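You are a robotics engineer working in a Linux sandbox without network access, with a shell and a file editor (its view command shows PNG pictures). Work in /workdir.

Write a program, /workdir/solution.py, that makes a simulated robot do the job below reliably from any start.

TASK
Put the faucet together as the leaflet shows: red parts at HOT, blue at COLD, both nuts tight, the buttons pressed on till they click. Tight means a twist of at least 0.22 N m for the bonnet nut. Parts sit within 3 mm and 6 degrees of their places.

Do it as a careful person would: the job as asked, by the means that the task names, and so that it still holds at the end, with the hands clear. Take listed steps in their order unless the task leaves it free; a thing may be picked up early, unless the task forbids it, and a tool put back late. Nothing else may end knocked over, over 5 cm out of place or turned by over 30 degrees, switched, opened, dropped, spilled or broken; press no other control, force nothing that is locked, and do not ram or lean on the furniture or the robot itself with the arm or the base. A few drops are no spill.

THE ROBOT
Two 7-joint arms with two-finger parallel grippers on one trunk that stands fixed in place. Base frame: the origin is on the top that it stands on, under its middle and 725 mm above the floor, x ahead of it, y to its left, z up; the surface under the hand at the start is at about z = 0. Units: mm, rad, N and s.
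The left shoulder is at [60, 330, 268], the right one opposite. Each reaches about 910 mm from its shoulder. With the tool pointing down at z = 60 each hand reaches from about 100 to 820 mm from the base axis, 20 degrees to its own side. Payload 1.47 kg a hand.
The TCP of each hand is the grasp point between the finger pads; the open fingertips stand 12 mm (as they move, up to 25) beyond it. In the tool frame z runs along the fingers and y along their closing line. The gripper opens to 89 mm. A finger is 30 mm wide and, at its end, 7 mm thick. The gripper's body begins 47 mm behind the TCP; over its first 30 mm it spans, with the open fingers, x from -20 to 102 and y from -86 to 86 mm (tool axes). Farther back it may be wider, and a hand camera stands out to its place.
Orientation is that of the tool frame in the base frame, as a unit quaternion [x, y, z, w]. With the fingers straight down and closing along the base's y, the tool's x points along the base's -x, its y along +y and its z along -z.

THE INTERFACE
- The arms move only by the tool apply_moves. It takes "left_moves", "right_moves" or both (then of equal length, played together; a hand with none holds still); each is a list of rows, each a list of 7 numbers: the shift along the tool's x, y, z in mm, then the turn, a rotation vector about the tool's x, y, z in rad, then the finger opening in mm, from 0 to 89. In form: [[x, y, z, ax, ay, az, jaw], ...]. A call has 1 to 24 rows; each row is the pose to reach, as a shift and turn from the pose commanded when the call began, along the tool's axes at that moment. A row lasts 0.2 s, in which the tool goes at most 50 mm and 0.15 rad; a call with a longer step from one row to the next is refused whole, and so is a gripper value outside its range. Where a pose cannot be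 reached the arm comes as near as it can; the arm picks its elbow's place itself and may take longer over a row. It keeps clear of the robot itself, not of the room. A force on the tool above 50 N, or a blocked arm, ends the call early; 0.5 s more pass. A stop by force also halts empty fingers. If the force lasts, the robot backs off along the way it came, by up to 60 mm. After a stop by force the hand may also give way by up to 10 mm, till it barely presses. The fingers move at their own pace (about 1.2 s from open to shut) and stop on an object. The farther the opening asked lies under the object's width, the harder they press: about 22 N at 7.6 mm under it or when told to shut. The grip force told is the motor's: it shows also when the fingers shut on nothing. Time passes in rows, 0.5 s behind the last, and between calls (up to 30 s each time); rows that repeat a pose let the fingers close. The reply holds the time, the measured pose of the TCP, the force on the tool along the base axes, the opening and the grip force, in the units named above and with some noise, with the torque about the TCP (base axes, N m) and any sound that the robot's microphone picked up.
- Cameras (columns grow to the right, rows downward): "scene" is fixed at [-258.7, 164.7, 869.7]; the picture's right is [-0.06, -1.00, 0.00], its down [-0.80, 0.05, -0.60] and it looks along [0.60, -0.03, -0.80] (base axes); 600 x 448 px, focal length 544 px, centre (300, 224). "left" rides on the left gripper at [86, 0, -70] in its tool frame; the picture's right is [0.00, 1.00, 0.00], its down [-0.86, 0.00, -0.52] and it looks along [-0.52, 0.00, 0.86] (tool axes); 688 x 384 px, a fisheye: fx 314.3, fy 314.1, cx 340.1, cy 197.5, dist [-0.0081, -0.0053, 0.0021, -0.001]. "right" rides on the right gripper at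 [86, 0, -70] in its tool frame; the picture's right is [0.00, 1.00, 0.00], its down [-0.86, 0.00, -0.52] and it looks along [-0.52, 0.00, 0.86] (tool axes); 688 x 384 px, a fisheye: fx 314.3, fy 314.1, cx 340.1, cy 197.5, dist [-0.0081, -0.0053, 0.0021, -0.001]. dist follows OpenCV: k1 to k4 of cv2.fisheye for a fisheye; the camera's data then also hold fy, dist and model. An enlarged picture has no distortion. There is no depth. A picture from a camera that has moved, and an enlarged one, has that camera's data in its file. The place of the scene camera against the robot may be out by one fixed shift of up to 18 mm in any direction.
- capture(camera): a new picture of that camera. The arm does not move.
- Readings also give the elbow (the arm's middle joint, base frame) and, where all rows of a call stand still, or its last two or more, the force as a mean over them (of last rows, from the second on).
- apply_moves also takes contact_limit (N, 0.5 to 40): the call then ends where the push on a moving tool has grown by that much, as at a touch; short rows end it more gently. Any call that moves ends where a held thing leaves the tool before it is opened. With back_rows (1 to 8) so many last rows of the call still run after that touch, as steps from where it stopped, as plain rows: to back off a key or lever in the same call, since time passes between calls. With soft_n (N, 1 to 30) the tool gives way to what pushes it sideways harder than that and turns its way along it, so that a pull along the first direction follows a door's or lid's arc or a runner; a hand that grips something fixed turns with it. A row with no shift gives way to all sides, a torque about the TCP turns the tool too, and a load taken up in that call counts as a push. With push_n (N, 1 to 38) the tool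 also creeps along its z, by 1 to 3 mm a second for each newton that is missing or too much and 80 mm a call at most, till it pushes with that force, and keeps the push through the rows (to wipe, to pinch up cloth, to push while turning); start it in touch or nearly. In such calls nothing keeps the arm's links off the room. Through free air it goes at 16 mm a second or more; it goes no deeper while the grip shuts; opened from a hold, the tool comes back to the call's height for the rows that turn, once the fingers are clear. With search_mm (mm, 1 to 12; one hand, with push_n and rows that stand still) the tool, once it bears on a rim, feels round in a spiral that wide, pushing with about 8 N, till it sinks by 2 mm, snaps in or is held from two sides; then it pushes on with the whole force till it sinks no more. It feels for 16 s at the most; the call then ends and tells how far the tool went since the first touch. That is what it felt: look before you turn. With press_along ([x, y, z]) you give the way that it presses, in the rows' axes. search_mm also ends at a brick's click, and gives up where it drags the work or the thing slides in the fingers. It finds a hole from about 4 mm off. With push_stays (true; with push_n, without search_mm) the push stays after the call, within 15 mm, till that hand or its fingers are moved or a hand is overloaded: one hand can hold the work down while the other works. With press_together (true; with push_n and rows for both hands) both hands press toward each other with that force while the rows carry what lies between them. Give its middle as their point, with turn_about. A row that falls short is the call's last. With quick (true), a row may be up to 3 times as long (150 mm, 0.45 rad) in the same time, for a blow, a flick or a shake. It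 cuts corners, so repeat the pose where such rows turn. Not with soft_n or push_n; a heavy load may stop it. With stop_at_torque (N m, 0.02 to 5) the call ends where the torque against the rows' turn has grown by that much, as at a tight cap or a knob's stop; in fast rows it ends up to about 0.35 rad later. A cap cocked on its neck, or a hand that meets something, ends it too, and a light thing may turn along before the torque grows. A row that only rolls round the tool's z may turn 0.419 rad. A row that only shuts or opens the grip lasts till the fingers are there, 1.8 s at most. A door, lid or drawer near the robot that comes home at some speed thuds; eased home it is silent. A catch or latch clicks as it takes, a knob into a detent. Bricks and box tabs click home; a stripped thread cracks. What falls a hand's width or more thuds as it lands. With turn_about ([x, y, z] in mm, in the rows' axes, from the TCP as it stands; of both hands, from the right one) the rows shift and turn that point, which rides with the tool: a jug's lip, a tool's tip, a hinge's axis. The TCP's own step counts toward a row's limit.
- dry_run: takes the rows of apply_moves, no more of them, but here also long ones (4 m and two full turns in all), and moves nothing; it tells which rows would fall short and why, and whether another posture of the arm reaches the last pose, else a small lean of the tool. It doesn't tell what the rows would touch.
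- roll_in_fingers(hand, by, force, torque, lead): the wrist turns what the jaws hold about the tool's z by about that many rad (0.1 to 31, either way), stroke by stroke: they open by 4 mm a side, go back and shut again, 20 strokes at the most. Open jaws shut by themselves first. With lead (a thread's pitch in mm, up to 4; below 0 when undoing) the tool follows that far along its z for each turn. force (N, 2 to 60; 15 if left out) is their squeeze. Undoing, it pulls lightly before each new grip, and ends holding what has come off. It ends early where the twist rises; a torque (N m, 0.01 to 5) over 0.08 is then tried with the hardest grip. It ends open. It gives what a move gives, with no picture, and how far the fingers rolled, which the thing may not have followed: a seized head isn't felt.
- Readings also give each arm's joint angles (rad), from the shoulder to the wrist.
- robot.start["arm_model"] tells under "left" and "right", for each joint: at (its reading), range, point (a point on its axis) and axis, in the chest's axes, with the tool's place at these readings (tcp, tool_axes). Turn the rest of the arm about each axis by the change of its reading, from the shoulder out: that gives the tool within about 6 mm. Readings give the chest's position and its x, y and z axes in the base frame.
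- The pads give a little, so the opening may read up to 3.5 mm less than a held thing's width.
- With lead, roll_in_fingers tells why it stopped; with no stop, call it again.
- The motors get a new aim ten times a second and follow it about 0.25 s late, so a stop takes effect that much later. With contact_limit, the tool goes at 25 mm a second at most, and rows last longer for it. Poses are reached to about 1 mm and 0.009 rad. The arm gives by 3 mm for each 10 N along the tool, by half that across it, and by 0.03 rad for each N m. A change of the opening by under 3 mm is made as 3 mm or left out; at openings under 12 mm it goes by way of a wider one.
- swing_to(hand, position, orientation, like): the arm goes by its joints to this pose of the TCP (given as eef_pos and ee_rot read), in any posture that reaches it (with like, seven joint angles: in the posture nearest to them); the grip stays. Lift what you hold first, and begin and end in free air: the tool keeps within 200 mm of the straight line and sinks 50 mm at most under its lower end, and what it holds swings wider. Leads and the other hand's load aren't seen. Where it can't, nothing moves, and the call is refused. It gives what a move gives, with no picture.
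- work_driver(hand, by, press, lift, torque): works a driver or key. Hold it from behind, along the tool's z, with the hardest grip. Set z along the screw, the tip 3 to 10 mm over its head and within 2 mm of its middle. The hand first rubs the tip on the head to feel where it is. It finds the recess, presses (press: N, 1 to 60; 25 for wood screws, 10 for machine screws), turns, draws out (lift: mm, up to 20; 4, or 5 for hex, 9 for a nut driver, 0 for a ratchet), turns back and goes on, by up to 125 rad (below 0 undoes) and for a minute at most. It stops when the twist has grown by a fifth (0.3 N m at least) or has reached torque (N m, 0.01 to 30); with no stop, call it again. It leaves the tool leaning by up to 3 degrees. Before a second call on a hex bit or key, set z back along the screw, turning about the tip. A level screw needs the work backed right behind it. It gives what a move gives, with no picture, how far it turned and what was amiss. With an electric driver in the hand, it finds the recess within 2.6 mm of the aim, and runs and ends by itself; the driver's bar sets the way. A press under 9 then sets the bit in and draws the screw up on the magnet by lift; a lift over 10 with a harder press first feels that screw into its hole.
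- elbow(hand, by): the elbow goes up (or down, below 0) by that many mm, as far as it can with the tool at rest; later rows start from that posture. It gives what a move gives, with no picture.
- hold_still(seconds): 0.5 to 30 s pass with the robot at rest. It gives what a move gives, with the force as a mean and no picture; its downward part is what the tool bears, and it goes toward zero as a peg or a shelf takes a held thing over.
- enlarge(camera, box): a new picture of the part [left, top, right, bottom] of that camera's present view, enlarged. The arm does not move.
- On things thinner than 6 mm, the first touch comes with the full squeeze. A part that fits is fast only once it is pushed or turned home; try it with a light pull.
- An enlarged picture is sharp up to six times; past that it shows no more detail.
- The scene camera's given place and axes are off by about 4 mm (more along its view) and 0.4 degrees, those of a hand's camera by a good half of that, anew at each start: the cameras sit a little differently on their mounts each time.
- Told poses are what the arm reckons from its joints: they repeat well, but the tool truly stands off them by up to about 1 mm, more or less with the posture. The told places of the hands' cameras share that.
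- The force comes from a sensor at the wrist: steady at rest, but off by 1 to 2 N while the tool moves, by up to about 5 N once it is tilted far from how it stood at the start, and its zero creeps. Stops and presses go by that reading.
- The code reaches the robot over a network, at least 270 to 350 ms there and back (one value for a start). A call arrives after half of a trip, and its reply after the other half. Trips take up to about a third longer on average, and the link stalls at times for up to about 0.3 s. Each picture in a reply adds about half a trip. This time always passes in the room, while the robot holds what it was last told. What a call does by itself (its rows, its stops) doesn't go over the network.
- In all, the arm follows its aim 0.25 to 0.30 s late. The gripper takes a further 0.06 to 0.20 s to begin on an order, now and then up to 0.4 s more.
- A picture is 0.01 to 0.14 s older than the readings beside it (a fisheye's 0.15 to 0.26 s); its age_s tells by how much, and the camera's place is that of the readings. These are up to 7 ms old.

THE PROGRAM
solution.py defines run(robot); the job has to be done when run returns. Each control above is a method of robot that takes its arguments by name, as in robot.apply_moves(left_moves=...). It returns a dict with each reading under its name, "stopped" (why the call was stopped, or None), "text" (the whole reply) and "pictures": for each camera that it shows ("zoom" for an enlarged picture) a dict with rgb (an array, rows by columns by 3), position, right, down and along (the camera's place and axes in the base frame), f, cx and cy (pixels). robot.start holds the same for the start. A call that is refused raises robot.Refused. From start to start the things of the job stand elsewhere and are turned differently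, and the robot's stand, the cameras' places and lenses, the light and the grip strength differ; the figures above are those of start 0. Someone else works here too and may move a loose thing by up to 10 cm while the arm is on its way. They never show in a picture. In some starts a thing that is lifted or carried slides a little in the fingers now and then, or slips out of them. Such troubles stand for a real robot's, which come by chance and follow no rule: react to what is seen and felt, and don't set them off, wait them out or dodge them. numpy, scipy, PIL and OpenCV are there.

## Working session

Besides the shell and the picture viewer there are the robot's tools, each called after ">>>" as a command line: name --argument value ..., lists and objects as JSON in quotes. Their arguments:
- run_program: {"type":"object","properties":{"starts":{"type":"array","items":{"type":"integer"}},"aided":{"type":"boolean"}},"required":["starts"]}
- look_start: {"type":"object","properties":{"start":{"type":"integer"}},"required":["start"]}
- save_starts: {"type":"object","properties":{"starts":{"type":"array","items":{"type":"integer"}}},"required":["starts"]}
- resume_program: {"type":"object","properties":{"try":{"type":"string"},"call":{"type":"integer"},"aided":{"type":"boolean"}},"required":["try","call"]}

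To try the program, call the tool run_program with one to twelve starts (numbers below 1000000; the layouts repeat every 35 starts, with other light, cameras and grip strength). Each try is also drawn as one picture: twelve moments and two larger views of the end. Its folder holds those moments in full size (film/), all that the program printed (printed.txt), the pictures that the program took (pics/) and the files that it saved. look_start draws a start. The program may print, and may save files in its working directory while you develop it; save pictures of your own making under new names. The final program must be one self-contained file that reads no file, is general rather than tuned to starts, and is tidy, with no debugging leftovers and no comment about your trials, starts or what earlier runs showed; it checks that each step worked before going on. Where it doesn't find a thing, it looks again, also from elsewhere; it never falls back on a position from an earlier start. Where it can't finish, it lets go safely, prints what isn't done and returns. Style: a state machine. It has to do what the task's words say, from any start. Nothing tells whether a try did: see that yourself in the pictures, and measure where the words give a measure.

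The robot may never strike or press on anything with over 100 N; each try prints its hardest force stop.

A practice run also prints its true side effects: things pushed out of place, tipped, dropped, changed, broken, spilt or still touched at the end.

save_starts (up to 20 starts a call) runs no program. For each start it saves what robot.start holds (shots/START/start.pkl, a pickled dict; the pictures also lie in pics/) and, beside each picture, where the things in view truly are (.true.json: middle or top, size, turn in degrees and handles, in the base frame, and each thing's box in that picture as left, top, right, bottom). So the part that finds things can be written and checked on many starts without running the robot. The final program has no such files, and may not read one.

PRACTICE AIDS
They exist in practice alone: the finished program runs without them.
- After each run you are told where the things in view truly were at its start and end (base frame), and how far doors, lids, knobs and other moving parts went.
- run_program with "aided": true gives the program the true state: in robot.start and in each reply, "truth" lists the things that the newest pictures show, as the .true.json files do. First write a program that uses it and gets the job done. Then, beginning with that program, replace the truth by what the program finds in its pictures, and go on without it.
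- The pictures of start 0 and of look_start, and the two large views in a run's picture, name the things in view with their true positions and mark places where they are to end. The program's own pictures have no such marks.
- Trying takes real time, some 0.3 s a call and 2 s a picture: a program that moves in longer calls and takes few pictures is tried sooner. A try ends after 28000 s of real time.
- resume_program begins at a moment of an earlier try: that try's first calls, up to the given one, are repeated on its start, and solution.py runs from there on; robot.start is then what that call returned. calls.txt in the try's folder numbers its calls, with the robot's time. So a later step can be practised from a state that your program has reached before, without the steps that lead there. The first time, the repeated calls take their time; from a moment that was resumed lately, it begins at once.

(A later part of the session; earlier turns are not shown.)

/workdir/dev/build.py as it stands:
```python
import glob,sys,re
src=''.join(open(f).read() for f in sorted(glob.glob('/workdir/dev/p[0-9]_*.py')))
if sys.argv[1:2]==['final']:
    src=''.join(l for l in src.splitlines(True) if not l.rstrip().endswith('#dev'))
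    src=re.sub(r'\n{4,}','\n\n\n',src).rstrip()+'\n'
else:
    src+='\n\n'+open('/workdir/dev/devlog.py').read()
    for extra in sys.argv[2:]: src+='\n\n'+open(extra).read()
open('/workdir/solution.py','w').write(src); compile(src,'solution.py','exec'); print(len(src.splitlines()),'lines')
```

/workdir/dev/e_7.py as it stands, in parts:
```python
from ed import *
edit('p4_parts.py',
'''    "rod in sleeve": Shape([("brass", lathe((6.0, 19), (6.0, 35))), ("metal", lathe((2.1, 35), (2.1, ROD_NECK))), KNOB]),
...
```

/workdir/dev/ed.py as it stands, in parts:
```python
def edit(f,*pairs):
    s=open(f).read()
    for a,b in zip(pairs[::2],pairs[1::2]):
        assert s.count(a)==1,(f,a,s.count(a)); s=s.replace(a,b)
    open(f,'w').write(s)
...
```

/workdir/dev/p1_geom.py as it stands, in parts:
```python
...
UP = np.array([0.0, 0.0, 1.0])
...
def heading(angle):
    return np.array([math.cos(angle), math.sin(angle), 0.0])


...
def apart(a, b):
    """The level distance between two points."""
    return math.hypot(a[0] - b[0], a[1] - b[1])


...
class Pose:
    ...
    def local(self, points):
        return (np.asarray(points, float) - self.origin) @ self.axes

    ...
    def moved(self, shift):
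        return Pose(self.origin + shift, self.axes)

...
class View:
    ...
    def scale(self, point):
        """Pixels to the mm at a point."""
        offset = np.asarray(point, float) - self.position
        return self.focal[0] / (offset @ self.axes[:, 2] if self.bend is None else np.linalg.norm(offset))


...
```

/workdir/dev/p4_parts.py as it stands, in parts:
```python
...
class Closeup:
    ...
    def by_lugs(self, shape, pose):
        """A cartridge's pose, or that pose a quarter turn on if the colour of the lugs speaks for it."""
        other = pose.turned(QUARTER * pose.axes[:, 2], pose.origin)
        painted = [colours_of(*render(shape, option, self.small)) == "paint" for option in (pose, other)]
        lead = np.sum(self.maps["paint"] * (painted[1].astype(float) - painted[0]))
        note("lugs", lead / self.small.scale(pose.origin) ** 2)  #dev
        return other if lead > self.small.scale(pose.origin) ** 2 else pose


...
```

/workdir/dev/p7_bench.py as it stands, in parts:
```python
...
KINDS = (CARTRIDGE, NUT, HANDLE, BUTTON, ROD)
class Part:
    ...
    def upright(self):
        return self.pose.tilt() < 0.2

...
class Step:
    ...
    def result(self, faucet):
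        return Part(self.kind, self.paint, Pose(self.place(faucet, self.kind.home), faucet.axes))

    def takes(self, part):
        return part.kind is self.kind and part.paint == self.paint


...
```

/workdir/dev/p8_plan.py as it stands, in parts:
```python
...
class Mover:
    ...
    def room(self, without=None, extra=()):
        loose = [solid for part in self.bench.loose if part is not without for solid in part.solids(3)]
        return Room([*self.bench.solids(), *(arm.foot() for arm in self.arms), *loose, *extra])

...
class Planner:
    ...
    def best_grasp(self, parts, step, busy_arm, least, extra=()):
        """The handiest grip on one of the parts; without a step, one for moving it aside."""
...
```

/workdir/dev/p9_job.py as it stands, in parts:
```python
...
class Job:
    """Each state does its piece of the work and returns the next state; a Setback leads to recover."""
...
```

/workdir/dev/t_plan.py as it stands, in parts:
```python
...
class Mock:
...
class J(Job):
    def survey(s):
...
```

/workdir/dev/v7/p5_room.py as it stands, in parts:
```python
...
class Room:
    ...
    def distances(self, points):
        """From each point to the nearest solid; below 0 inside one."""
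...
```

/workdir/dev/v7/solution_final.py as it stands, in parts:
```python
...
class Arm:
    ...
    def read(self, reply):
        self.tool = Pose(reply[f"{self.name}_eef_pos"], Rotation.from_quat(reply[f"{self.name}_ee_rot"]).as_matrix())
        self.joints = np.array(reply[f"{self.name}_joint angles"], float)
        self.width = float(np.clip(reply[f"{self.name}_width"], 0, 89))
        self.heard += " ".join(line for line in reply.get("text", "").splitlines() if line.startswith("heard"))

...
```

>>> run_program --starts '[140,143,144,145,147,148,150,151,152,154,155,157]' --aided true

```text
start 140: the program ran to its end; ended at 877 s after 382 calls; force stops 0; side effects: none; picture: runs/024_start140/film.png
truly, at the start (base frame, mm): red cartridge middle [526.0, 109.0, 34.0], turned 118.0 degrees; cross handle middle [291.0, 161.0, 12.0], turned 167.0 degrees; blue cartridge middle [418.0, 335.0, 12.0], turned -148.0 degrees; cross handle middle [34.0, -120.0, 12.0], turned -73.0 degrees; pop-up rod middle [547.0, 250.0, 45.0], turned -124.0 degrees; bonnet nut middle [105.0, 95.0, 7.0], turned 137.0 degrees; red index button middle [163.0, -163.0, 6.0], turned 124.0 degrees; bonnet nut middle [166.0, -85.0, 7.0], turned -114.0 degrees; blue index button middle [181.0, -272.0, 6.0], turned 154.0 degrees; leaflet middle [588.0, -91.0, 133.0], turned -149.0 degrees; drilled block middle [523.0, 267.0, 20.0], turned -124.0 degrees
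truly, at the end (base frame, mm): red cartridge middle [411.0, 85.0, 91.0], turned -135.0 degrees; cross handle middle [339.0, 14.0, 108.0], turned -135.0 degrees; blue cartridge middle [339.0, 13.0, 91.0], turned -135.0 degrees; cross handle middle [411.0, 85.0, 108.0], turned 135.0 degrees; pop-up rod middle [387.0, 38.0, 96.0], turned -53.0 degrees; bonnet nut middle [339.0, 13.0, 79.0], turned 13.0 degrees; red index button middle [411.0, 85.0, 126.0], turned -135.0 degrees; bonnet nut middle [411.0, 85.0, 79.0], turned -14.0 degrees; blue index button middle [339.0, 13.0, 126.0], turned -137.0 degrees; chrome polish bottle middle [247.0, -530.0, 85.0], turned -135.0 degrees
Setback: the blue cartridge left the fingers.
Setback: the fingers didn't close on the nut.
The faucet is put together.

start 143: the program ran to its end; ended at 764 s after 308 calls; force stops 0; side effects: none; picture: runs/024_start143/film.png
truly, at the start (base frame, mm): red cartridge middle [313.0, -178.0, 34.0], turned -109.0 degrees; cross handle middle [777.0, -217.0, 12.0], turned -109.0 degrees; blue cartridge middle [180.0, 146.0, 34.0], turned -161.0 degrees; cross handle middle [319.0, -285.0, 12.0], turned 180.0 degrees; pop-up rod middle [263.0, 31.0, 45.0], turned -28.0 degrees; bonnet nut middle [477.0, -394.0, 7.0], turned -142.0 degrees; red index button middle [619.0, -217.0, 6.0], turned -60.0 degrees; bonnet nut middle [646.0, -390.0, 7.0], turned 60.0 degrees; blue index button middle [518.0, -419.0, 6.0], turned -135.0 degrees; drilled block middle [249.0, 4.0, 20.0], turned -28.0 degrees; leaflet middle [609.0, 32.0, 133.0], turned -55.0 degrees
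truly, at the end (base frame, mm): red cartridge middle [410.0, -84.0, 91.0], turned 135.0 degrees; cross handle middle [482.0, -156.0, 108.0], turned -45.0 degrees; blue cartridge middle [482.0, -156.0, 91.0], turned 134.0 degrees; cross handle middle [410.0, -85.0, 108.0], turned 135.0 degrees; pop-up rod middle [457.0, -108.0, 96.0], turned -131.0 degrees; bonnet nut middle [409.0, -84.0, 79.0], turned -170.0 degrees; red index button middle [410.0, -84.0, 126.0], turned 135.0 degrees; bonnet nut middle [482.0, -156.0, 79.0], turned -13.0 degrees; blue index button middle [482.0, -156.0, 126.0], turned -46.0 degrees
Setback: the fingers didn't close on the nut.
The faucet is put together.

start 144: the program ran to its end; ended at 762 s after 326 calls; force stops 0; side effects: none; picture: runs/024_start144/film.png
truly, at the start (base frame, mm): red cartridge middle [383.0, 114.0, 34.0], turned -18.0 degrees; cross handle middle [325.0, -295.0, 12.0], turned 53.0 degrees; blue cartridge middle [416.0, 24.0, 34.0], turned 149.0 degrees; cross handle middle [567.0, -269.0, 12.0], turned -89.0 degrees; pop-up rod middle [190.0, -46.0, 45.0], turned -40.0 degrees; bonnet nut middle [333.0, -466.0, 7.0], turned 160.0 degrees; red index button middle [644.0, -319.0, 6.0], turned 65.0 degrees; bonnet nut middle [502.0, -482.0, 7.0], turned 98.0 degrees; blue index button middle [639.0, -236.0, 6.0], turned 120.0 degrees; leaflet middle [644.0, 14.0, 133.0], turned -47.0 degrees; drilled block middle [171.0, -69.0, 20.0], turned -40.0 degrees
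truly, at the end (base frame, mm): red cartridge middle [374.0, -119.0, 91.0], turned -45.0 degrees; cross handle middle [446.0, -192.0, 108.0], turned 135.0 degrees; blue cartridge middle [446.0, -191.0, 91.0], turned 134.0 degrees; cross handle middle [374.0, -119.0, 108.0], turned -136.0 degrees; pop-up rod middle [423.0, -144.0, 96.0], turned 124.0 degrees; bonnet nut middle [446.0, -192.0, 79.0], turned 133.0 degrees; red index button middle [374.0, -119.0, 126.0], turned 135.0 degrees; bonnet nut middle [374.0, -120.0, 79.0], turned 51.0 degrees; blue index button middle [446.0, -191.0, 126.0], turned -45.0 degrees; faucet grease jar middle [269.0, 410.0, 20.0], turned -45.0 degrees
Setback: the hand didn't get down to the handle.
Setback: the rod left the fingers.
The faucet is put together.

start 145: the program ran to its end; ended at 693 s after 290 calls; force stops 0; side effects: none; picture: runs/024_start145/film.png
truly, at the start (base frame, mm): red cartridge middle [244.0, -172.0, 34.0], turned 78.0 degrees; cross handle middle [315.0, -259.0, 12.0], turned -120.0 degrees; blue cartridge middle [214.0, -217.0, 34.0], turned 49.0 degrees; cross handle middle [287.0, -359.0, 12.0], turned 107.0 degrees; pop-up rod middle [195.0, 60.0, 45.0], turned -60.0 degrees; bonnet nut middle [437.0, -307.0, 7.0], turned -119.0 degrees; red index button middle [551.0, -265.0, 6.0], turned -151.0 degrees; bonnet nut middle [343.0, -476.0, 7.0], turned 89.0 degrees; blue index button middle [595.0, -334.0, 6.0], turned 9.0 degrees; leaflet middle [621.0, 43.0, 133.0], turned -47.0 degrees
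truly, at the end (base frame, mm): red cartridge middle [339.0, -84.0, 91.0], turned -45.0 degrees; cross handle middle [410.0, -156.0, 108.0], turned -45.0 degrees; blue cartridge middle [411.0, -157.0, 91.0], turned -45.0 degrees; cross handle middle [339.0, -83.0, 108.0], turned 45.0 degrees; pop-up rod middle [386.0, -108.0, 96.0], turned 120.0 degrees; bonnet nut middle [339.0, -84.0, 79.0], turned -169.0 degrees; red index button middle [339.0, -84.0, 126.0], turned -45.0 degrees; bonnet nut middle [411.0, -156.0, 79.0], turned 56.0 degrees; blue index button middle [411.0, -157.0, 126.0], turned -45.0 degrees
The faucet is put together.

start 147: the program ran to its end; ended at 745 s after 279 calls; force stops 0; side effects: none; picture: runs/024_start147/film.png
truly, at the start (base frame, mm): red cartridge middle [231.0, 123.0, 34.0], turned -41.0 degrees; cross handle middle [230.0, -88.0, 12.0], turned 161.0 degrees; blue cartridge middle [383.0, -109.0, 34.0], turned 88.0 degrees; cross handle middle [288.0, -324.0, 12.0], turned -13.0 degrees; pop-up rod middle [530.0, 219.0, 45.0], turned -126.0 degrees; bonnet nut middle [128.0, 43.0, 7.0], turned 6.0 degrees; red index button middle [230.0, -203.0, 6.0], turned 113.0 degrees; bonnet nut middle [64.0, 82.0, 7.0], turned -41.0 degrees; blue index button middle [204.0, 6.0, 6.0], turned 1.0 degrees; leaflet middle [661.0, -62.0, 133.0], turned -128.0 degrees; drilled block middle [505.0, 237.0, 20.0], turned -126.0 degrees
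truly, at the end (base frame, mm): cross handle middle [410.0, 85.0, 108.0], turned -45.0 degrees; blue cartridge middle [339.0, 14.0, 91.0], turned -135.0 degrees; cross handle middle [339.0, 14.0, 108.0], turned 45.0 degrees; pop-up rod middle [387.0, 37.0, 96.0], turned -66.0 degrees; bonnet nut middle [411.0, 85.0, 79.0], turned -30.0 degrees; red index button middle [410.0, 85.0, 126.0], turned -135.0 degrees; bonnet nut middle [339.0, 13.0, 79.0], turned 109.0 degrees; blue index button middle [339.0, 14.0, 126.0], turned -135.0 degrees
The faucet is put together.

start 148: the program ran to its end; ended at 772 s after 324 calls; force stops 0; side effects: none; picture: runs/024_start148/film.png
truly, at the start (base frame, mm): red cartridge middle [419.0, 410.0, 34.0], turned -144.0 degrees; cross handle middle [385.0, 288.0, 12.0], turned 103.0 degrees; blue cartridge middle [654.0, 426.0, 34.0], turned 154.0 degrees; cross handle middle [209.0, -169.0, 12.0], turned 134.0 degrees; pop-up rod middle [626.0, 257.0, 45.0], turned -130.0 degrees; bonnet nut middle [327.0, 165.0, 7.0], turned 11.0 degrees; red index button middle [374.0, -35.0, 6.0], turned 130.0 degrees; bonnet nut middle [290.0, 14.0, 7.0], turned 106.0 degrees; blue index button middle [248.0, -62.0, 6.0], turned 74.0 degrees; leaflet middle [675.0, 3.0, 133.0], turned -139.0 degrees; drilled block middle [603.0, 277.0, 20.0], turned -130.0 degrees
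truly, at the end (base frame, mm): red cartridge middle [482.0, 156.0, 91.0], turned -135.0 degrees; cross handle middle [482.0, 156.0, 108.0], turned 46.0 degrees; blue cartridge middle [410.0, 84.0, 91.0], turned -134.0 degrees; cross handle middle [410.0, 83.0, 108.0], turned -135.0 degrees; pop-up rod middle [457.0, 108.0, 96.0], turned -85.0 degrees; bonnet nut middle [409.0, 84.0, 79.0], turned -89.0 degrees; red index button middle [482.0, 156.0, 126.0], turned -135.0 degrees; bonnet nut middle [482.0, 156.0, 79.0], turned 69.0 degrees; blue index button middle [410.0, 84.0, 126.0], turned -134.0 degrees
Setback: the fingers didn't close on the nut.
The faucet is put together.

start 150: the program ran to its end; ended at 708 s after 288 calls; force stops 0; side effects: none; picture: runs/024_start150/film.png
truly, at the start (base frame, mm): red cartridge middle [205.0, -259.0, 34.0], turned 104.0 degrees; cross handle middle [524.0, -82.0, 12.0], turned 152.0 degrees; blue cartridge middle [318.0, -52.0, 34.0], turned 80.0 degrees; cross handle middle [295.0, -308.0, 12.0], turned 54.0 degrees; pop-up rod middle [209.0, 30.0, 45.0], turned -66.0 degrees; bonnet nut middle [502.0, -318.0, 7.0], turned -161.0 degrees; red index button middle [582.0, -198.0, 6.0], turned -33.0 degrees; bonnet nut middle [608.0, -398.0, 7.0], turned -85.0 degrees; blue index button middle [680.0, -385.0, 6.0], turned 137.0 degrees; leaflet middle [615.0, 49.0, 133.0], turned -48.0 degrees; drilled block middle [181.0, 18.0, 20.0], turned -66.0 degrees
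truly, at the end (base frame, mm): red cartridge middle [374.0, -119.0, 91.0], turned 135.0 degrees; cross handle middle [446.0, -191.0, 108.0], turned 134.0 degrees; blue cartridge middle [446.0, -191.0, 91.0], turned -44.0 degrees; cross handle middle [374.0, -119.0, 108.0], turned 135.0 degrees; pop-up rod middle [422.0, -143.0, 96.0], turned 173.0 degrees; bonnet nut middle [374.0, -120.0, 79.0], turned 149.0 degrees; red index button middle [374.0, -119.0, 126.0], turned -46.0 degrees; bonnet nut middle [446.0, -192.0, 79.0], turned -153.0 degrees; blue index button middle [446.0, -191.0, 126.0], turned -44.0 degrees
Setback: the fingers didn't close on the nut.
The faucet is put together.

start 151: the program ran to its end; ended at 740 s after 312 calls; force stops 0; side effects: none; picture: runs/024_start151/film.png
truly, at the start (base frame, mm): red cartridge middle [298.0, 291.0, 34.0], turned -12.0 degrees; cross handle middle [438.0, -33.0, 12.0], turned -128.0 degrees; blue cartridge middle [217.0, 134.0, 34.0], turned 13.0 degrees; cross handle middle [155.0, 18.0, 12.0], turned 73.0 degrees; pop-up rod middle [558.0, 210.0, 45.0], turned -160.0 degrees; bonnet nut middle [200.0, -55.0, 7.0], turned -141.0 degrees; red index button middle [317.0, -128.0, 6.0], turned -113.0 degrees; bonnet nut middle [135.0, -192.0, 7.0], turned -37.0 degrees; blue index button middle [283.0, -174.0, 6.0], turned 59.0 degrees; drilled block middle [548.0, 238.0, 20.0], turned -160.0 degrees
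truly, at the end (base frame, mm): red cartridge middle [411.0, 85.0, 91.0], turned 45.0 degrees; cross handle middle [339.0, 13.0, 108.0], turned -135.0 degrees; cross handle middle [411.0, 86.0, 108.0], turned 135.0 degrees; pop-up rod middle [386.0, 37.0, 96.0], turned 80.0 degrees; bonnet nut middle [411.0, 85.0, 79.0], turned -41.0 degrees; red index button middle [411.0, 85.0, 126.0], turned -136.0 degrees; bonnet nut middle [339.0, 13.0, 79.0], turned 52.0 degrees; blue index button middle [339.0, 13.0, 126.0], turned -134.0 degrees; chrome polish bottle middle [247.0, -530.0, 85.0], turned -135.0 degrees
Setback: the hand didn't get down to the nut.
The faucet is put together.

start 152: the program ran to its end; ended at 720 s after 299 calls; force stops 0; side effects: none; picture: runs/024_start152/film.png
truly, at the start (base frame, mm): red cartridge middle [192.0, 6.0, 34.0], turned 22.0 degrees; cross handle middle [469.0, 150.0, 12.0], turned 34.0 degrees; blue cartridge middle [331.0, -92.0, 34.0], turned -57.0 degrees; cross handle middle [803.0, -42.0, 12.0], turned 132.0 degrees; pop-up rod middle [184.0, -76.0, 45.0], turned -14.0 degrees; bonnet nut middle [560.0, -266.0, 7.0], turned 18.0 degrees; red index button middle [576.0, 56.0, 6.0], turned -17.0 degrees; bonnet nut middle [660.0, -179.0, 7.0], turned 84.0 degrees; blue index button middle [717.0, 194.0, 6.0], turned -91.0 degrees; leaflet middle [402.0, 330.0, 133.0], turned -1.0 degrees; drilled block middle [177.0, -105.0, 20.0], turned -14.0 degrees
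truly, at the end (base frame, mm): red cartridge middle [349.0, 30.0, 91.0], turned 0.0 degrees; cross handle middle [350.0, 31.0, 108.0], turned 0.0 degrees; blue cartridge middle [451.0, 30.0, 91.0], turned 0.0 degrees; cross handle middle [451.0, 30.0, 108.0], turned 90.0 degrees; pop-up rod middle [401.0, 47.0, 96.0], turned 1.0 degrees; bonnet nut middle [349.0, 30.0, 79.0], turned -19.0 degrees; red index button middle [349.0, 30.0, 126.0], turned 0.0 degrees; bonnet nut middle [451.0, 30.0, 79.0], turned 50.0 degrees; blue index button middle [451.0, 30.0, 126.0], turned -1.0 degrees
Setback: the nut is no longer where it was.
The faucet is put together.

start 154: the program ran to its end; ended at 761 s after 308 calls; force stops 0; side effects: none; picture: runs/024_start154/film.png
truly, at the start (base frame, mm): red cartridge middle [300.0, 51.0, 34.0], turned 147.0 degrees; cross handle middle [575.0, -530.0, 12.0], turned -61.0 degrees; blue cartridge middle [363.0, 71.0, 34.0], turned -54.0 degrees; cross handle middle [789.0, -302.0, 12.0], turned 28.0 degrees; pop-up rod middle [198.0, -19.0, 45.0], turned -29.0 degrees; bonnet nut middle [536.0, -357.0, 7.0], turned 139.0 degrees; red index button middle [590.0, -192.0, 6.0], turned -15.0 degrees; bonnet nut middle [604.0, -295.0, 7.0], turned -10.0 degrees; blue index button middle [724.0, -261.0, 6.0], turned 24.0 degrees; leaflet middle [582.0, 102.0, 133.0], turned -58.0 degrees; drilled block middle [184.0, -45.0, 20.0], turned -29.0 degrees
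truly, at the end (base frame, mm): red cartridge middle [409.0, -84.0, 91.0], turned 135.0 degrees; cross handle middle [409.0, -84.0, 108.0], turned -45.0 degrees; blue cartridge middle [481.0, -156.0, 91.0], turned 135.0 degrees; cross handle middle [481.0, -156.0, 108.0], turned -45.0 degrees; pop-up rod middle [457.0, -108.0, 96.0], turned 166.0 degrees; bonnet nut middle [409.0, -84.0, 79.0], turned 76.0 degrees; red index button middle [409.0, -84.0, 126.0], turned -45.0 degrees; bonnet nut middle [482.0, -156.0, 79.0], turned -74.0 degrees; blue index button middle [481.0, -156.0, 126.0], turned -48.0 degrees; faucet grease jar middle [304.0, 445.0, 20.0], turned -45.0 degrees; leaflet middle [582.0, 102.0, 133.0], turned -58.0 degrees
Setback: the blue cartridge at COLD sits 4.1 mm high.
The faucet is put together.

start 155: the program ran to its end; ended at 705 s after 294 calls; force stops 0; side effects: none; picture: runs/024_start155/film.png
truly, at the start (base frame, mm): red cartridge middle [511.0, 279.0, 34.0], turned 150.0 degrees; cross handle middle [271.0, -30.0, 12.0], turned 28.0 degrees; blue cartridge middle [625.0, 449.0, 34.0], turned 85.0 degrees; cross handle middle [359.0, -182.0, 12.0], turned 146.0 degrees; pop-up rod middle [706.0, 212.0, 45.0], turned -141.0 degrees; bonnet nut middle [258.0, 228.0, 7.0], turned 159.0 degrees; red index button middle [298.0, 34.0, 6.0], turned 55.0 degrees; bonnet nut middle [224.0, 85.0, 7.0], turned -137.0 degrees; blue index button middle [231.0, -183.0, 6.0], turned 114.0 degrees; leaflet middle [679.0, -37.0, 133.0], turned -135.0 degrees
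truly, at the end (base frame, mm): red cartridge middle [482.0, 156.0, 91.0], turned -135.0 degrees; cross handle middle [482.0, 157.0, 108.0], turned 45.0 degrees; blue cartridge middle [410.0, 84.0, 91.0], turned 46.0 degrees; cross handle middle [409.0, 84.0, 108.0], turned 135.0 degrees; pop-up rod middle [458.0, 108.0, 96.0], turned -97.0 degrees; bonnet nut middle [409.0, 84.0, 79.0], turned 115.0 degrees; red index button middle [482.0, 156.0, 126.0], turned 45.0 degrees; bonnet nut middle [482.0, 156.0, 79.0], turned -51.0 degrees; blue index button middle [410.0, 84.0, 126.0], turned -136.0 degrees; chrome polish bottle middle [318.0, -460.0, 85.0], turned -135.0 degrees
Setback: the fingers didn't close on the blue button.
The faucet is put together.

start 157: the program ran to its end; ended at 673 s after 269 calls; force stops 0; side effects: none; picture: runs/024_start157/film.png
truly, at the start (base frame, mm): red cartridge middle [476.0, -16.0, 34.0], turned -134.0 degrees; cross handle middle [177.0, 75.0, 12.0], turned 26.0 degrees; blue cartridge middle [536.0, 70.0, 34.0], turned 174.0 degrees; cross handle middle [326.0, -94.0, 12.0], turned -81.0 degrees; pop-up rod middle [673.0, 185.0, 45.0], turned -151.0 degrees; bonnet nut middle [338.0, 248.0, 7.0], turned 59.0 degrees; red index button middle [391.0, -47.0, 6.0], turned 15.0 degrees; bonnet nut middle [193.0, 233.0, 7.0], turned 11.0 degrees; blue index button middle [268.0, -180.0, 6.0], turned 12.0 degrees; leaflet middle [600.0, -127.0, 133.0], turned -139.0 degrees
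truly, at the end (base frame, mm): red cartridge middle [482.0, 156.0, 91.0], turned -135.0 degrees; cross handle middle [482.0, 156.0, 108.0], turned 45.0 degrees; blue cartridge middle [410.0, 84.0, 91.0], turned -135.0 degrees; cross handle middle [409.0, 84.0, 108.0], turned -45.0 degrees; pop-up rod middle [458.0, 108.0, 96.0], turned -39.0 degrees; bonnet nut middle [482.0, 156.0, 79.0], turned 102.0 degrees; red index button middle [482.0, 156.0, 126.0], turned 46.0 degrees; bonnet nut middle [409.0, 84.0, 79.0], turned -33.0 degrees; blue index button middle [410.0, 84.0, 126.0], turned -135.0 degrees; chrome polish bottle middle [318.0, -460.0, 85.0], turned -135.0 degrees; leaflet middle [600.0, -127.0, 133.0], turned -139.0 degrees
The faucet is put together.
```

```bash
cd /workdir/runs; f(){ sed 's/\["\(right\|left\) joints.*//' | cut -c1-200; }; echo == 154; awk '/STATE choose blue cartridge/{p=1} /STATE choose nut/{p=0} p' 024_start154/log.txt | grep -av " -> \| move \| swing \|option" | f | head -50; for k in 144 151; do echo == $k; grep -a -B10 -A30 "SETBACK the hand didn't" 024_start$k/log.txt | grep -av "locate.*fill -\| swing " | f | head -32; done
```

```text
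== 154
 126.6 STATE choose blue cartridge at COLD
 126.6 grasp ('right', 'blue cartridge', array([364.05,  69.46,  70.  ]), array([34.78,  0.  ]), 0, 46.5, 15.0, 1)
 126.6 STATE pick blue cartridge at COLD
 131.3 zoom 23 right [364.05  69.46  34.5 ]
 131.3 locate blue cartridge [[362.4  70.8  34.5] tilt 0 yaw 125.4 sup 1.00 fill 0.71 alone 1.00]
 139.7 zoom 24 right [362.25  71.11  34.7 ]
 139.7 gripped 0.84 [-0.08 -0.04  0.  ]
 139.7 lugs -1.83
 142.2 STATE insert blue cartridge at COLD
 146.3 zoom 25 right [ 480.79 -155.66  184.1 ]
 146.3 steady 0.63 [ 1.78 -0.26 -0.  ]
 146.3 lugs 1.20
 146.3 TRUTH expected [ 480.71 -155.58  180.19] yaw -135.5 [('blue cartridge', [481.0, -156.0, 180.0], -46.0, 0)]
 146.3 carried [ 0.01 -0.11  3.91] [  0.01  -0.17 -90.  ]
 158.5 excess 4.79
 176.0 excess after search 3.79
 177.2 STATE check blue cartridge at COLD
 180.9 TRUTH expected [ 481.2  -156.13   90.7 ] yaw 134.8 [('blue cartridge', [482.0, -156.0, 95.0], -134.0, 0)]
 188.2 check blue cartridge felt 4.10
 189.7 SETBACK the blue cartridge at COLD sits 4.1 mm high
 189.7 STATE recover blue cartridge at COLD
 189.7 STATE count_parts blue cartridge at COLD
 189.7 STATE choose blue cartridge at COLD
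 189.7 grasp ('right', 'blue cartridge', array([ 481.2 , -156.13,  130.3 ]), array([44.83,  0.  ]), 0, 18.5, 15.0, 2)
 189.7 STATE pick blue cartridge at COLD
 201.0 zoom 26 right [ 481.26 -156.2    95.  ]
 201.0 gripped 0.85 [ 0.48 -0.07 -0.  ]
 201.0 lugs -15.10
 204.9 STATE insert blue cartridge at COLD
 209.2 zoom 27 right [ 481.54 -155.76  184.7 ]
 209.2 steady 0.76 [-0.17  0.08  0.  ]
 209.2 lugs -14.77
 209.2 TRUTH expected [ 481.36 -155.7   184.7 ] yaw 135.0 [('blue cartridge', [481.0, -156.0, 184.0], 135.0, 0)]
 209.2 carried [-0.17  0.08  0.  ] [0. 0. 0.]
 216.4 excess 0.50
 216.4 STATE check blue cartridge at COLD
 219.8 TRUTH expected [ 481.2  -156.13   90.7 ] yaw 134.8 [('blue cartridge', [481.0, -156.0, 91.0], 135.0, 0)]
 227.4 check blue cartridge felt 0.00
== 144
 476.4    -> [ 358.1 -298.9  239.9] yaw 232.2 w 67.20 f [-0.1, 0.2, 0.0] Tz -0.02 q3 0.02  
 478.0    -> [ 317.3 -303.1   92.2] yaw 232.6 w 67.20 f [0.1, 0.5, -0.4] Tz -0.02 q3 0.01  
 479.3    -> [ 317.4 -303.1   92.3] yaw 232.6 w 67.20 f [0.3, 0.4, -0.4] Tz -0.02 q3 0.01  
 479.3 zoom 37 right [ 324.1  -293.61   12.  ]
 479.3 locate handle [[ 324.3 -295.6   12. ] tilt 0 yaw 52.6 sup 0.99 fill 0.71 alone 1.00]
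 479.3 move right [ 322.43 -298.05   26.65] 67.00 {'contact_limit': 6}
 484.1    -> [ 322.2 -298.7   35.1] yaw 232.6 w 67.20 f [0.1, 0.2, -0.6] Tz -0.02 q3 -0.14 stopped in row 13 (right hand): the force on the tool changed by as much as was asked; the commanded pose now
 484.1 move right [ 317.21 -304.89   92.09] 67.00 {}
 485.3    -> [ 316.7 -305.3   92.4] yaw 232.5 w 67.20 f [-0.2, 0.4, -0.2] Tz -0.02 q3 0.01  
 485.3 SETBACK the hand didn't get down to the handle
 485.3 STATE recover handle at COLD
 485.3 move right [ 317.21 -304.89  122.07] 67.00 {}
 486.5    -> [ 317.1 -305.9  122.6] yaw 232.6 w 67.20 f [-0.1, 0.0, -0.2] Tz -0.02 q3 0.03  
 486.5 STATE choose handle at COLD
 486.5 STATE search handle at COLD
 492.3    -> [ 296.8 -364.9  234.3] yaw 90.6 w 67.20 f [-0.4, 0.7, -0.7] Tz -0.04 q3 -0.04  
 492.3 move right [ 296.38 -364.74  234.54] 89 {}
 493.7    -> [ 296.8 -364.8  234.2] yaw 90.6 w 89.00 f [-0.6, 0.6, -0.9] Tz -0.06 q3 -0.04  
 495.5    -> [ 296.8 -364.8  234.2] yaw 90.6 w 89.00 f [-0.5, 0.6, -0.6] Tz -0.05 q3 -0.04  
 495.5 zoom 38 right [ 469.97 -218.3    50.  ]
 495.5 zoom 39 right [ 254.4  -255.32   10.  ]
 495.5 locate handle [[ 255.7 -257.2   12. ] tilt 0 yaw 53.8 sup 1.00 fill 0.77 alone 1.00]
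 495.5 found handle [ 255.71 -257.23   12.  ] 0
 495.5 zoom 40 right [-172.93 -473.09   10.  ]
 495.5 STATE choose handle at COLD
 495.5 grasp ('left', 'handle', array([ 255.71, -257.23,   23.5 ]), array([233.75,   0.  ]), 0, 22.8, 13.0, 25)
 495.5 STATE pick handle at COLD
 495.5 move left [531.28 110.14 480.  ] 67.00 {}
 499.6    -> [530.7 109.4 479.9] yaw -25.0 w 66.90 f [0.4, -0.1, 0.2] Tz 0.01 q3 0.03  
 503.2    -> [ 422.5 -160.7  479.5] yaw 25.0 w 89.00 f [0.3, -0.3, -0.7] Tz -0.02 q3 0.03  
 506.7    -> [274.  149.7 300.2] yaw -67.2 w 66.90 f [0.4, -0.1, 0.1] Tz 0.01 q3 0.02  
 508.9    -> [ 244.6 -178.6  300.1] yaw 262.8 w 66.90 f [0.6, 0.0, 0.0] Tz 0.01 q3 0.04  
== 151
 309.2    -> [274.4 150.5 460.7] yaw -62.5 w 49.30 f [-0.6, 0.0, -0.3] Tz 0.02 q3 0.01  
 311.6    -> [ 135.1 -192.2   92.7] yaw -60.2 w 49.30 f [-0.1, 0.2, 0.1] Tz 0.02 q3 0.04  
 313.0    -> [ 135.5 -192.1   92.9] yaw -60.1 w 49.30 f [-0.2, 0.3, 0.0] Tz 0.02 q3 0.04  
 313.0 zoom 37 left [ 136.15 -192.15    7.74]
 313.0 locate nut [[ 134.2 -191.5    7.7] tilt 2 yaw -90.2 sup 0.90 fill 0.89 alone 1.00]
 313.0 move left [ 134.24 -191.54   26.7 ] 49.65 {'contact_limit': 6}
 315.1    -> [ 135.8 -191.8   91.7] yaw -60.1 w 49.30 f [-0.4, 0.0, -0.3] Tz 0.03 q3 0.04  ['left hand out of reach, approached as far as the arm can: row 1 (row 1: the arm would meet the other arm; s
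 315.1 move left [ 134.24 -191.54   92.7 ] 49.65 {}
 316.2    -> [ 135.8 -191.8   91.8] yaw -60.1 w 49.30 f [-0.4, 0.1, -0.5] Tz 0.03 q3 0.04  
 316.2 SETBACK the hand didn't get down to the nut
 316.2 STATE recover nut at COLD
 316.2 move left [ 135.8  -191.8   122.55] 49.65 {}
 317.5    -> [ 136.1 -191.9  122. ] yaw -60.1 w 49.30 f [-0.2, 0.0, -0.5] Tz 0.02 q3 0.04  
 317.5 STATE choose nut at COLD
 317.5 STATE search nut at COLD
 320.1    -> [335.7 281.9 460.6] yaw 0.6 w 49.30 f [-0.2, 0.7, -0.4] Tz 0.03 q3 0.00  
 322.2    -> [319.4 480.3 419.4] yaw 30.0 w 49.30 f [-0.8, 0.2, -0.7] Tz 0.01 q3 -0.01  
 326.1    -> [ 167.8 -209.7  234.7] yaw 151.0 w 88.70 f [-0.6, -0.2, 0.1] Tz -0.03 q3 -0.01  
 328.0    -> [ 167.9 -209.8  234.7] yaw 150.9 w 88.70 f [-0.5, -0.2, 0.0] Tz -0.04 q3 -0.01  
 328.0 zoom 38 right [ 134.75 -194.54   10.  ]
 328.0 locate nut [[ 134.4 -193.4    7.1] tilt 0 yaw 0.0 sup 0.93 fill 0.88 alone 1.00]
 328.0 found nut [ 134.44 -193.4     7.15] 0
 328.0 zoom 39 right [153.56  20.83  10.  ]
 328.0 locate handle [[153.6  14.8  12. ] tilt 0 yaw 72.9 sup 0.95 fill 0.59 alone 1.00]
 328.0 found handle [153.63  14.8   12.  ] 0
 328.0 zoom 40 right [ 136.98 -478.24   10.  ]
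 328.0 locate handle [[ 132.7 -469.6   22.9] tilt 101 yaw -154.0 sup 0.08 fill 0.89 alone 0.17]
 328.0   leaning [[ 135.9 -460.    32.5] tilt 111 yaw -157.3 sup 0.09 fill 0.88 alone 0.37] 7.46
 328.0 zoom 41 right [438.12 -27.29  10.  ]
 328.0 locate handle [[434.4 -35.2  12. ] tilt 0 yaw 52.1 sup 0.85 fill 0.43 alone 1.00]
 328.0 found handle [434.4  -35.24  12.  ] 0
 328.0 zoom 42 right [ 223.76 -390.36   10.  ]
```

```bash
cd /workdir/dev; python3 - <<'E'
from ed import *
edit('p4_parts.py','return other if lead > self.small.scale(pose.origin) ** 2 else pose','return other if lead > 6.5 * self.small.scale(pose.origin) ** 2 else pose',
'or that pose a quarter turn on if the colour of the lugs speaks for it.','or that pose a quarter turn on if the lugs\' colour clearly speaks for it.')
E
cat > t_moved.py <<'E'
from t_plan import *
rng=np.random.default_rng(int(sys.argv[1])); n=bad=0
for k in list(range(32))[int(sys.argv[1])::2]:
    r=Mock(k); j=J(r); j.k=k; j.out=[]; r.job=j; j.survey(); b=j.bench; F=b.faucet
    for a in j.arms: a.faucet=F
    allp=list(b.loose)
    for i,step in enumerate(j.steps[:-1]):
        b.placed=[s.result(F) for s in j.steps[:i]]
        cand=[p for p in allp if step.takes(p)]
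        if not cand: continue
        p=cand[step.label=='COLD' and len(cand)>1]; home=p.pose
        if not p.upright(): continue
        b.loose=[q for q in allp if KINDS.index(q.kind)>KINDS.index(p.kind)]+[p]
        for t in range(10):
            for _ in range(50):
                p.pose=home.moved(rng.uniform(50,100)*heading(rng.uniform(0,6.3))); b.allowance=0
                if j.mover.room(p).distances([p.pose.origin+3*UP])[0]>p.kind.shape.radius+8: break
            n+=1
            if j.mover.room(p).distances([p.pose.origin+3*UP])[0]>70 and apart(p.pose.origin,F.origin)<330: continue
            for b.allowance,m in Job.MARGINS:
                if j.planner.best_grasp([p],step,None,m): break
            else: bad+=1; print(k,p,'at',p.pose.origin[:2].round(),'local',F.local(p.pose.origin)[:2].round(),'leaf',b.leaflet.local(p.pose.origin)[:2].round(),flush=True)
        p.pose=home
    print('   ',k,n,bad,flush=True)
E
(OMP_NUM_THREADS=1 timeout 560 python3 t_moved.py 0 > /tmp/m0 2>&1 & OMP_NUM_THREADS=1 timeout 560 python3 t_moved.py 1 >/tmp/m1 2>&1; wait); grep -v "^   " /tmp/m0 /tmp/m1; tail -qn1 /tmp/m0 /tmp/m1
```

```text
/tmp/m0:12 handle at [883. -48.] local [ 59. 485.] leaf [376. 490.]
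    30 1270 1
    31 1280 0
```

```bash
cd /workdir/dev; python3 build.py final; mkdir -p v8; cp p*.py v8/; cp ../solution.py v8/solution_final.py; cd ..; awk 'length>120' solution.py | wc -l; grep -n "#dev\|note(\|log_\|truth\|open(\|pickle" solution.py; python3 -m pyflakes solution.py 2>&1 | head; python3 -c "
import ast,re
s=open('solution.py').read(); t=ast.parse(s)
names=[n.name for n in ast.walk(t) if isinstance(n,(ast.FunctionDef,ast.ClassDef))]
print([n for n in names if len(re.findall(r'\b'+n+r'\b',s))<2 and not n.startswith('__')])
consts=[x.id for n in t.body if isinstance(n,ast.Assign) for tg in n.targets for x in ast.walk(tg) if isinstance(x,ast.Name)]
print([n for n in consts if len(re.findall(r'\b'+n+r'\b',s))<2])
import solution"; diff dev/v7/solution_final.py solution.py; sed -n 1,40p solution.py
```

```text
2347 lines
0
python3.13: No module named pyflakes
['run']
[]
723a724,729
>     def fit_lettered(self, shape, place, reach, paint):
>         """The match of a button that stands with its letter plainly on top, or None."""
>         match = self.fit_resting(shape, place, shape.rests[:1], reach)
>         legible = read_letter(self.view, match.pose.world(shape.height * UP), paint, least=0.8) is not None
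>         return match if legible and match.credible() else None
> 
783c789
<         """A cartridge's pose, or that pose a quarter turn on if the colour of the lugs speaks for it."""
---
>         """A cartridge's pose, or that pose a quarter turn on if the lugs' colour clearly speaks for it."""
787c793
<         return other if lead > self.small.scale(pose.origin) ** 2 else pose
---
>         return other if lead > 6.5 * self.small.scale(pose.origin) ** 2 else pose
799,800c805,806
< def read_letter(view, top, paint):
<     """The yaw from which the letter on a button's top reads upright, or None if it shows no letter."""
---
> def read_letter(view, top, paint, least=0.6):
>     """The yaw from which the letter on a button's top reads upright, or None if none shows at least that well."""
809c815,817
<     rgb = sample(view.rgb.astype(np.float32), view.project(top + disc(2.0, 0.2)[:, None] + spots))
---
>     pale = np.log(cv2.GaussianBlur(view.rgb.min(-1).astype(np.float32), (0, 0), 1.0) + 20)
>     strokes = cv2.morphologyEx(pale, cv2.MORPH_TOPHAT, np.ones((2 * int(1.4 * view.scale(top)) + 1,) * 2))
>     seen = sample(strokes, view.project(top + disc(2.0, 0.2)[:, None] + spots))
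811,812c819,820
<     fits = (standard(rgb.min(-1) / (rgb.max(-1) + 8)) @ standard(patterns).T).max(0)
<     return yaws[np.argmax(fits)] if fits.max() > 0.6 else None
---
>     fits = (standard(seen) @ standard(patterns).T).max(0)
>     return yaws[np.argmax(fits)] if fits.max() > least else None
1204c1212
<         self.setbacks, self.searches, self.regrips, self.shunned = 0, 0, 0, []
---
>         self.setbacks = self.searches = self.regrips = 0
1218,1221d1225
<     def shuns(self, part):
<         """Whether an earlier go at this spot has failed, and the part has been found there anew since."""
<         return any(grasp.part is not part and apart(grasp.part.middle(), part.middle()) < 8 for grasp in self.shunned)
< 
1719c1723,1725
<     """Finds grips that lead on to the part's place, or to a spot on the table where it can be gripped anew."""
---
>     """Finds grips that lead on to the part's place, or to a spot on the table where it can be gripped anew.
> 
>     Shunned are the grips that have failed in the present step."""
1722c1728,1732
<         self.mover, self.bench = mover, mover.bench
---
>         self.mover, self.bench, self.shunned = mover, mover.bench, []
> 
>     def shuns(self, part):
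>         """Whether an earlier go at this spot has failed, and the part has been found there anew since."""
>         return any(grasp.part is not part and apart(grasp.part.middle(), part.middle()) < 8 for grasp in self.shunned)
1735,1736c1745
<                 cost += sum(20 + 30 * (failed.tool.angle_to(grasp.tool) < 0.4)
<                             for failed in (step.shunned if step else ())
---
>                 cost += sum(20 + 30 * (failed.tool.angle_to(grasp.tool) < 0.4) for failed in self.shunned
1792,1793c1801,1802
<     def hemmed_in(self, steps):
<         """A loose part that the hand could hardly get at once the steps before its own are done, or None."""
---
>     def clearing_grasp(self, steps, busy_arm, least):
>         """A grip on a part that the hand could hardly get at once the steps before its own are done, or None."""
1798d1806
<                 part.has_room = True
1800,1801c1808,1810
<                 if self.best_grasp([part], None, None, 5.0, solids) is None:
<                     return part
---
>                 part.has_room = self.best_grasp([part], None, None, 5.0, solids) is not None
>                 if not part.has_room and (grasp := self.best_grasp([part], None, busy_arm, least)):
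>                     return grasp
1804d1812
< 
1812c1820,1821
<     match = closeup.fit_resting(shape, place, shape.rests[shape is ROD.shape:], reach, part.pose)
---
>     lettered = part.kind is BUTTON and closeup.fit_lettered(shape, place, reach, part.paint)
>     match = lettered or closeup.fit_resting(shape, place, shape.rests[shape is ROD.shape:], reach, part.pose)
1814c1823
<     if match.support < 0.82 and match.filled > 0 and shape is part.kind.shape:
---
>     if match.support < 0.82 and match.filled > 0 and shape is part.kind.shape and not lettered:
1934a1944,1947
>         return self.count_parts
> 
>     def count_parts(self):
>         """Looks for the parts that haven't been seen, also for those of later steps."""
1955c1968
<         """Picks out the next part and a grip on it."""
---
>         """Picks out the next part and a grip on it; one that later would be hard to get at is moved aside first."""
1959,1962c1972,1975
<         hemmed = self.planner.hemmed_in(self.steps)
<         self.grasp = hemmed and self.planner.best_grasp([hemmed], None, self.arm, self.margin)
<         if self.grasp:
<             return self.pick
---
>         if self.step.setbacks + self.step.regrips < self.PATIENCE / 2:
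>             self.grasp = self.planner.clearing_grasp(self.steps, self.arm, self.margin)
>             if self.grasp:
>                 return self.pick
1975c1988
<         grasp, step = self.grasp, self.step
---
>         grasp, shunned = self.grasp, self.planner.shunned
1977c1990
<         wanted = step if step.takes(part) else None
---
>         wanted = self.step if self.step.takes(part) else None
1979c1992
<         step.shunned.append(grasp)
---
>         shunned.append(grasp)
1981c1994
<         step.shunned.pop()
---
>         shunned.pop()
1992c2005
<             step.shunned.append(grasp)
---
>             shunned.append(grasp)
1998c2011
<             step.shunned.append(grasp)
---
>             shunned.append(grasp)
2107c2120
<             self.hint, self.bench.used = None, []
---
>             self.hint, self.bench.used, self.planner.shunned = None, [], []
2141c2154,2158
<         return self.choose if all(arm.faucet for arm in self.arms) else self.sight_seats
---
>         if not all(arm.faucet for arm in self.arms):
>             return self.sight_seats
>         if self.hint is not None:
>             self.bench.unseen |= self.bench.open_ground & near(self.hint, 150)
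>         return self.count_parts if self.in_stock() else self.choose
2245c2262
<                 self.step.shunned.append(grasp)
---
>                 self.planner.shunned.append(grasp)
2247,2248c2264,2265
<         elif not self.step.shuns(part):
<             self.step.shunned.append(grasp)
---
>         elif not self.planner.shuns(part):
>             self.planner.shunned.append(grasp)
"""Puts the faucet together in the leaflet's order: cartridges, nuts, handles, buttons, pop-up rod.

The hands' cameras find the faucet, its HOT side and the loose parts. Each part is gripped, looked at
in the fingers, lowered into place by touch and then felt for its height. Job holds the state machine.
"""

import contextlib
import copy
import functools
import heapq
import itertools
import math

import cv2
import numpy as np
from scipy import ndimage
from scipy.optimize import least_squares
from scipy.spatial.transform import Rotation

# --------------------------------------------------------------------------
# Sizes of the things (mm). The faucet's frame lies between its seats, x along the spout.
# --------------------------------------------------------------------------

BOARD_TOP, BOARD_HALF, BOARD_MIDDLE = 40.0, (75.0, 115.0), (25.0, 0.0)
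LABEL_AHEAD, LABEL_HALF = 52.0, (12.0, 26.0)
SEAT_OFFSET, SEAT_TOP, SEAT_BORE = 50.8, 80.2, 10.5
ROD_BEHIND, TUBE_TOP = -17.0, 92.0
THREAD_LEAD = 1.5
BLOCK_TOP, BLOCK_HALF, BLOCK_HOLE, BLOCK_ROD = 24.0, (70.0, 55.0), (40.0, -27.0), (0.0, 30.0)
LEAFLET_HALF, LEAFLET_TOP, LEAFLET_LEAN = (96.5, 210.0), 265.0, 134.0

# --------------------------------------------------------------------------
# Geometry (mm and rad; base frame unless told otherwise)
# --------------------------------------------------------------------------

UP = np.array([0.0, 0.0, 1.0])
QUARTER = math.pi / 2


def wrap(angle, period=2 * math.pi):
```

```bash
cd /workdir; cmp solution.py dev/v8/solution_final.py && echo same; wc -l solution.py; python3 -c "import ast;ast.parse(open('solution.py').read());print('ok')"
```

```text
same
2347 solution.py
ok
```

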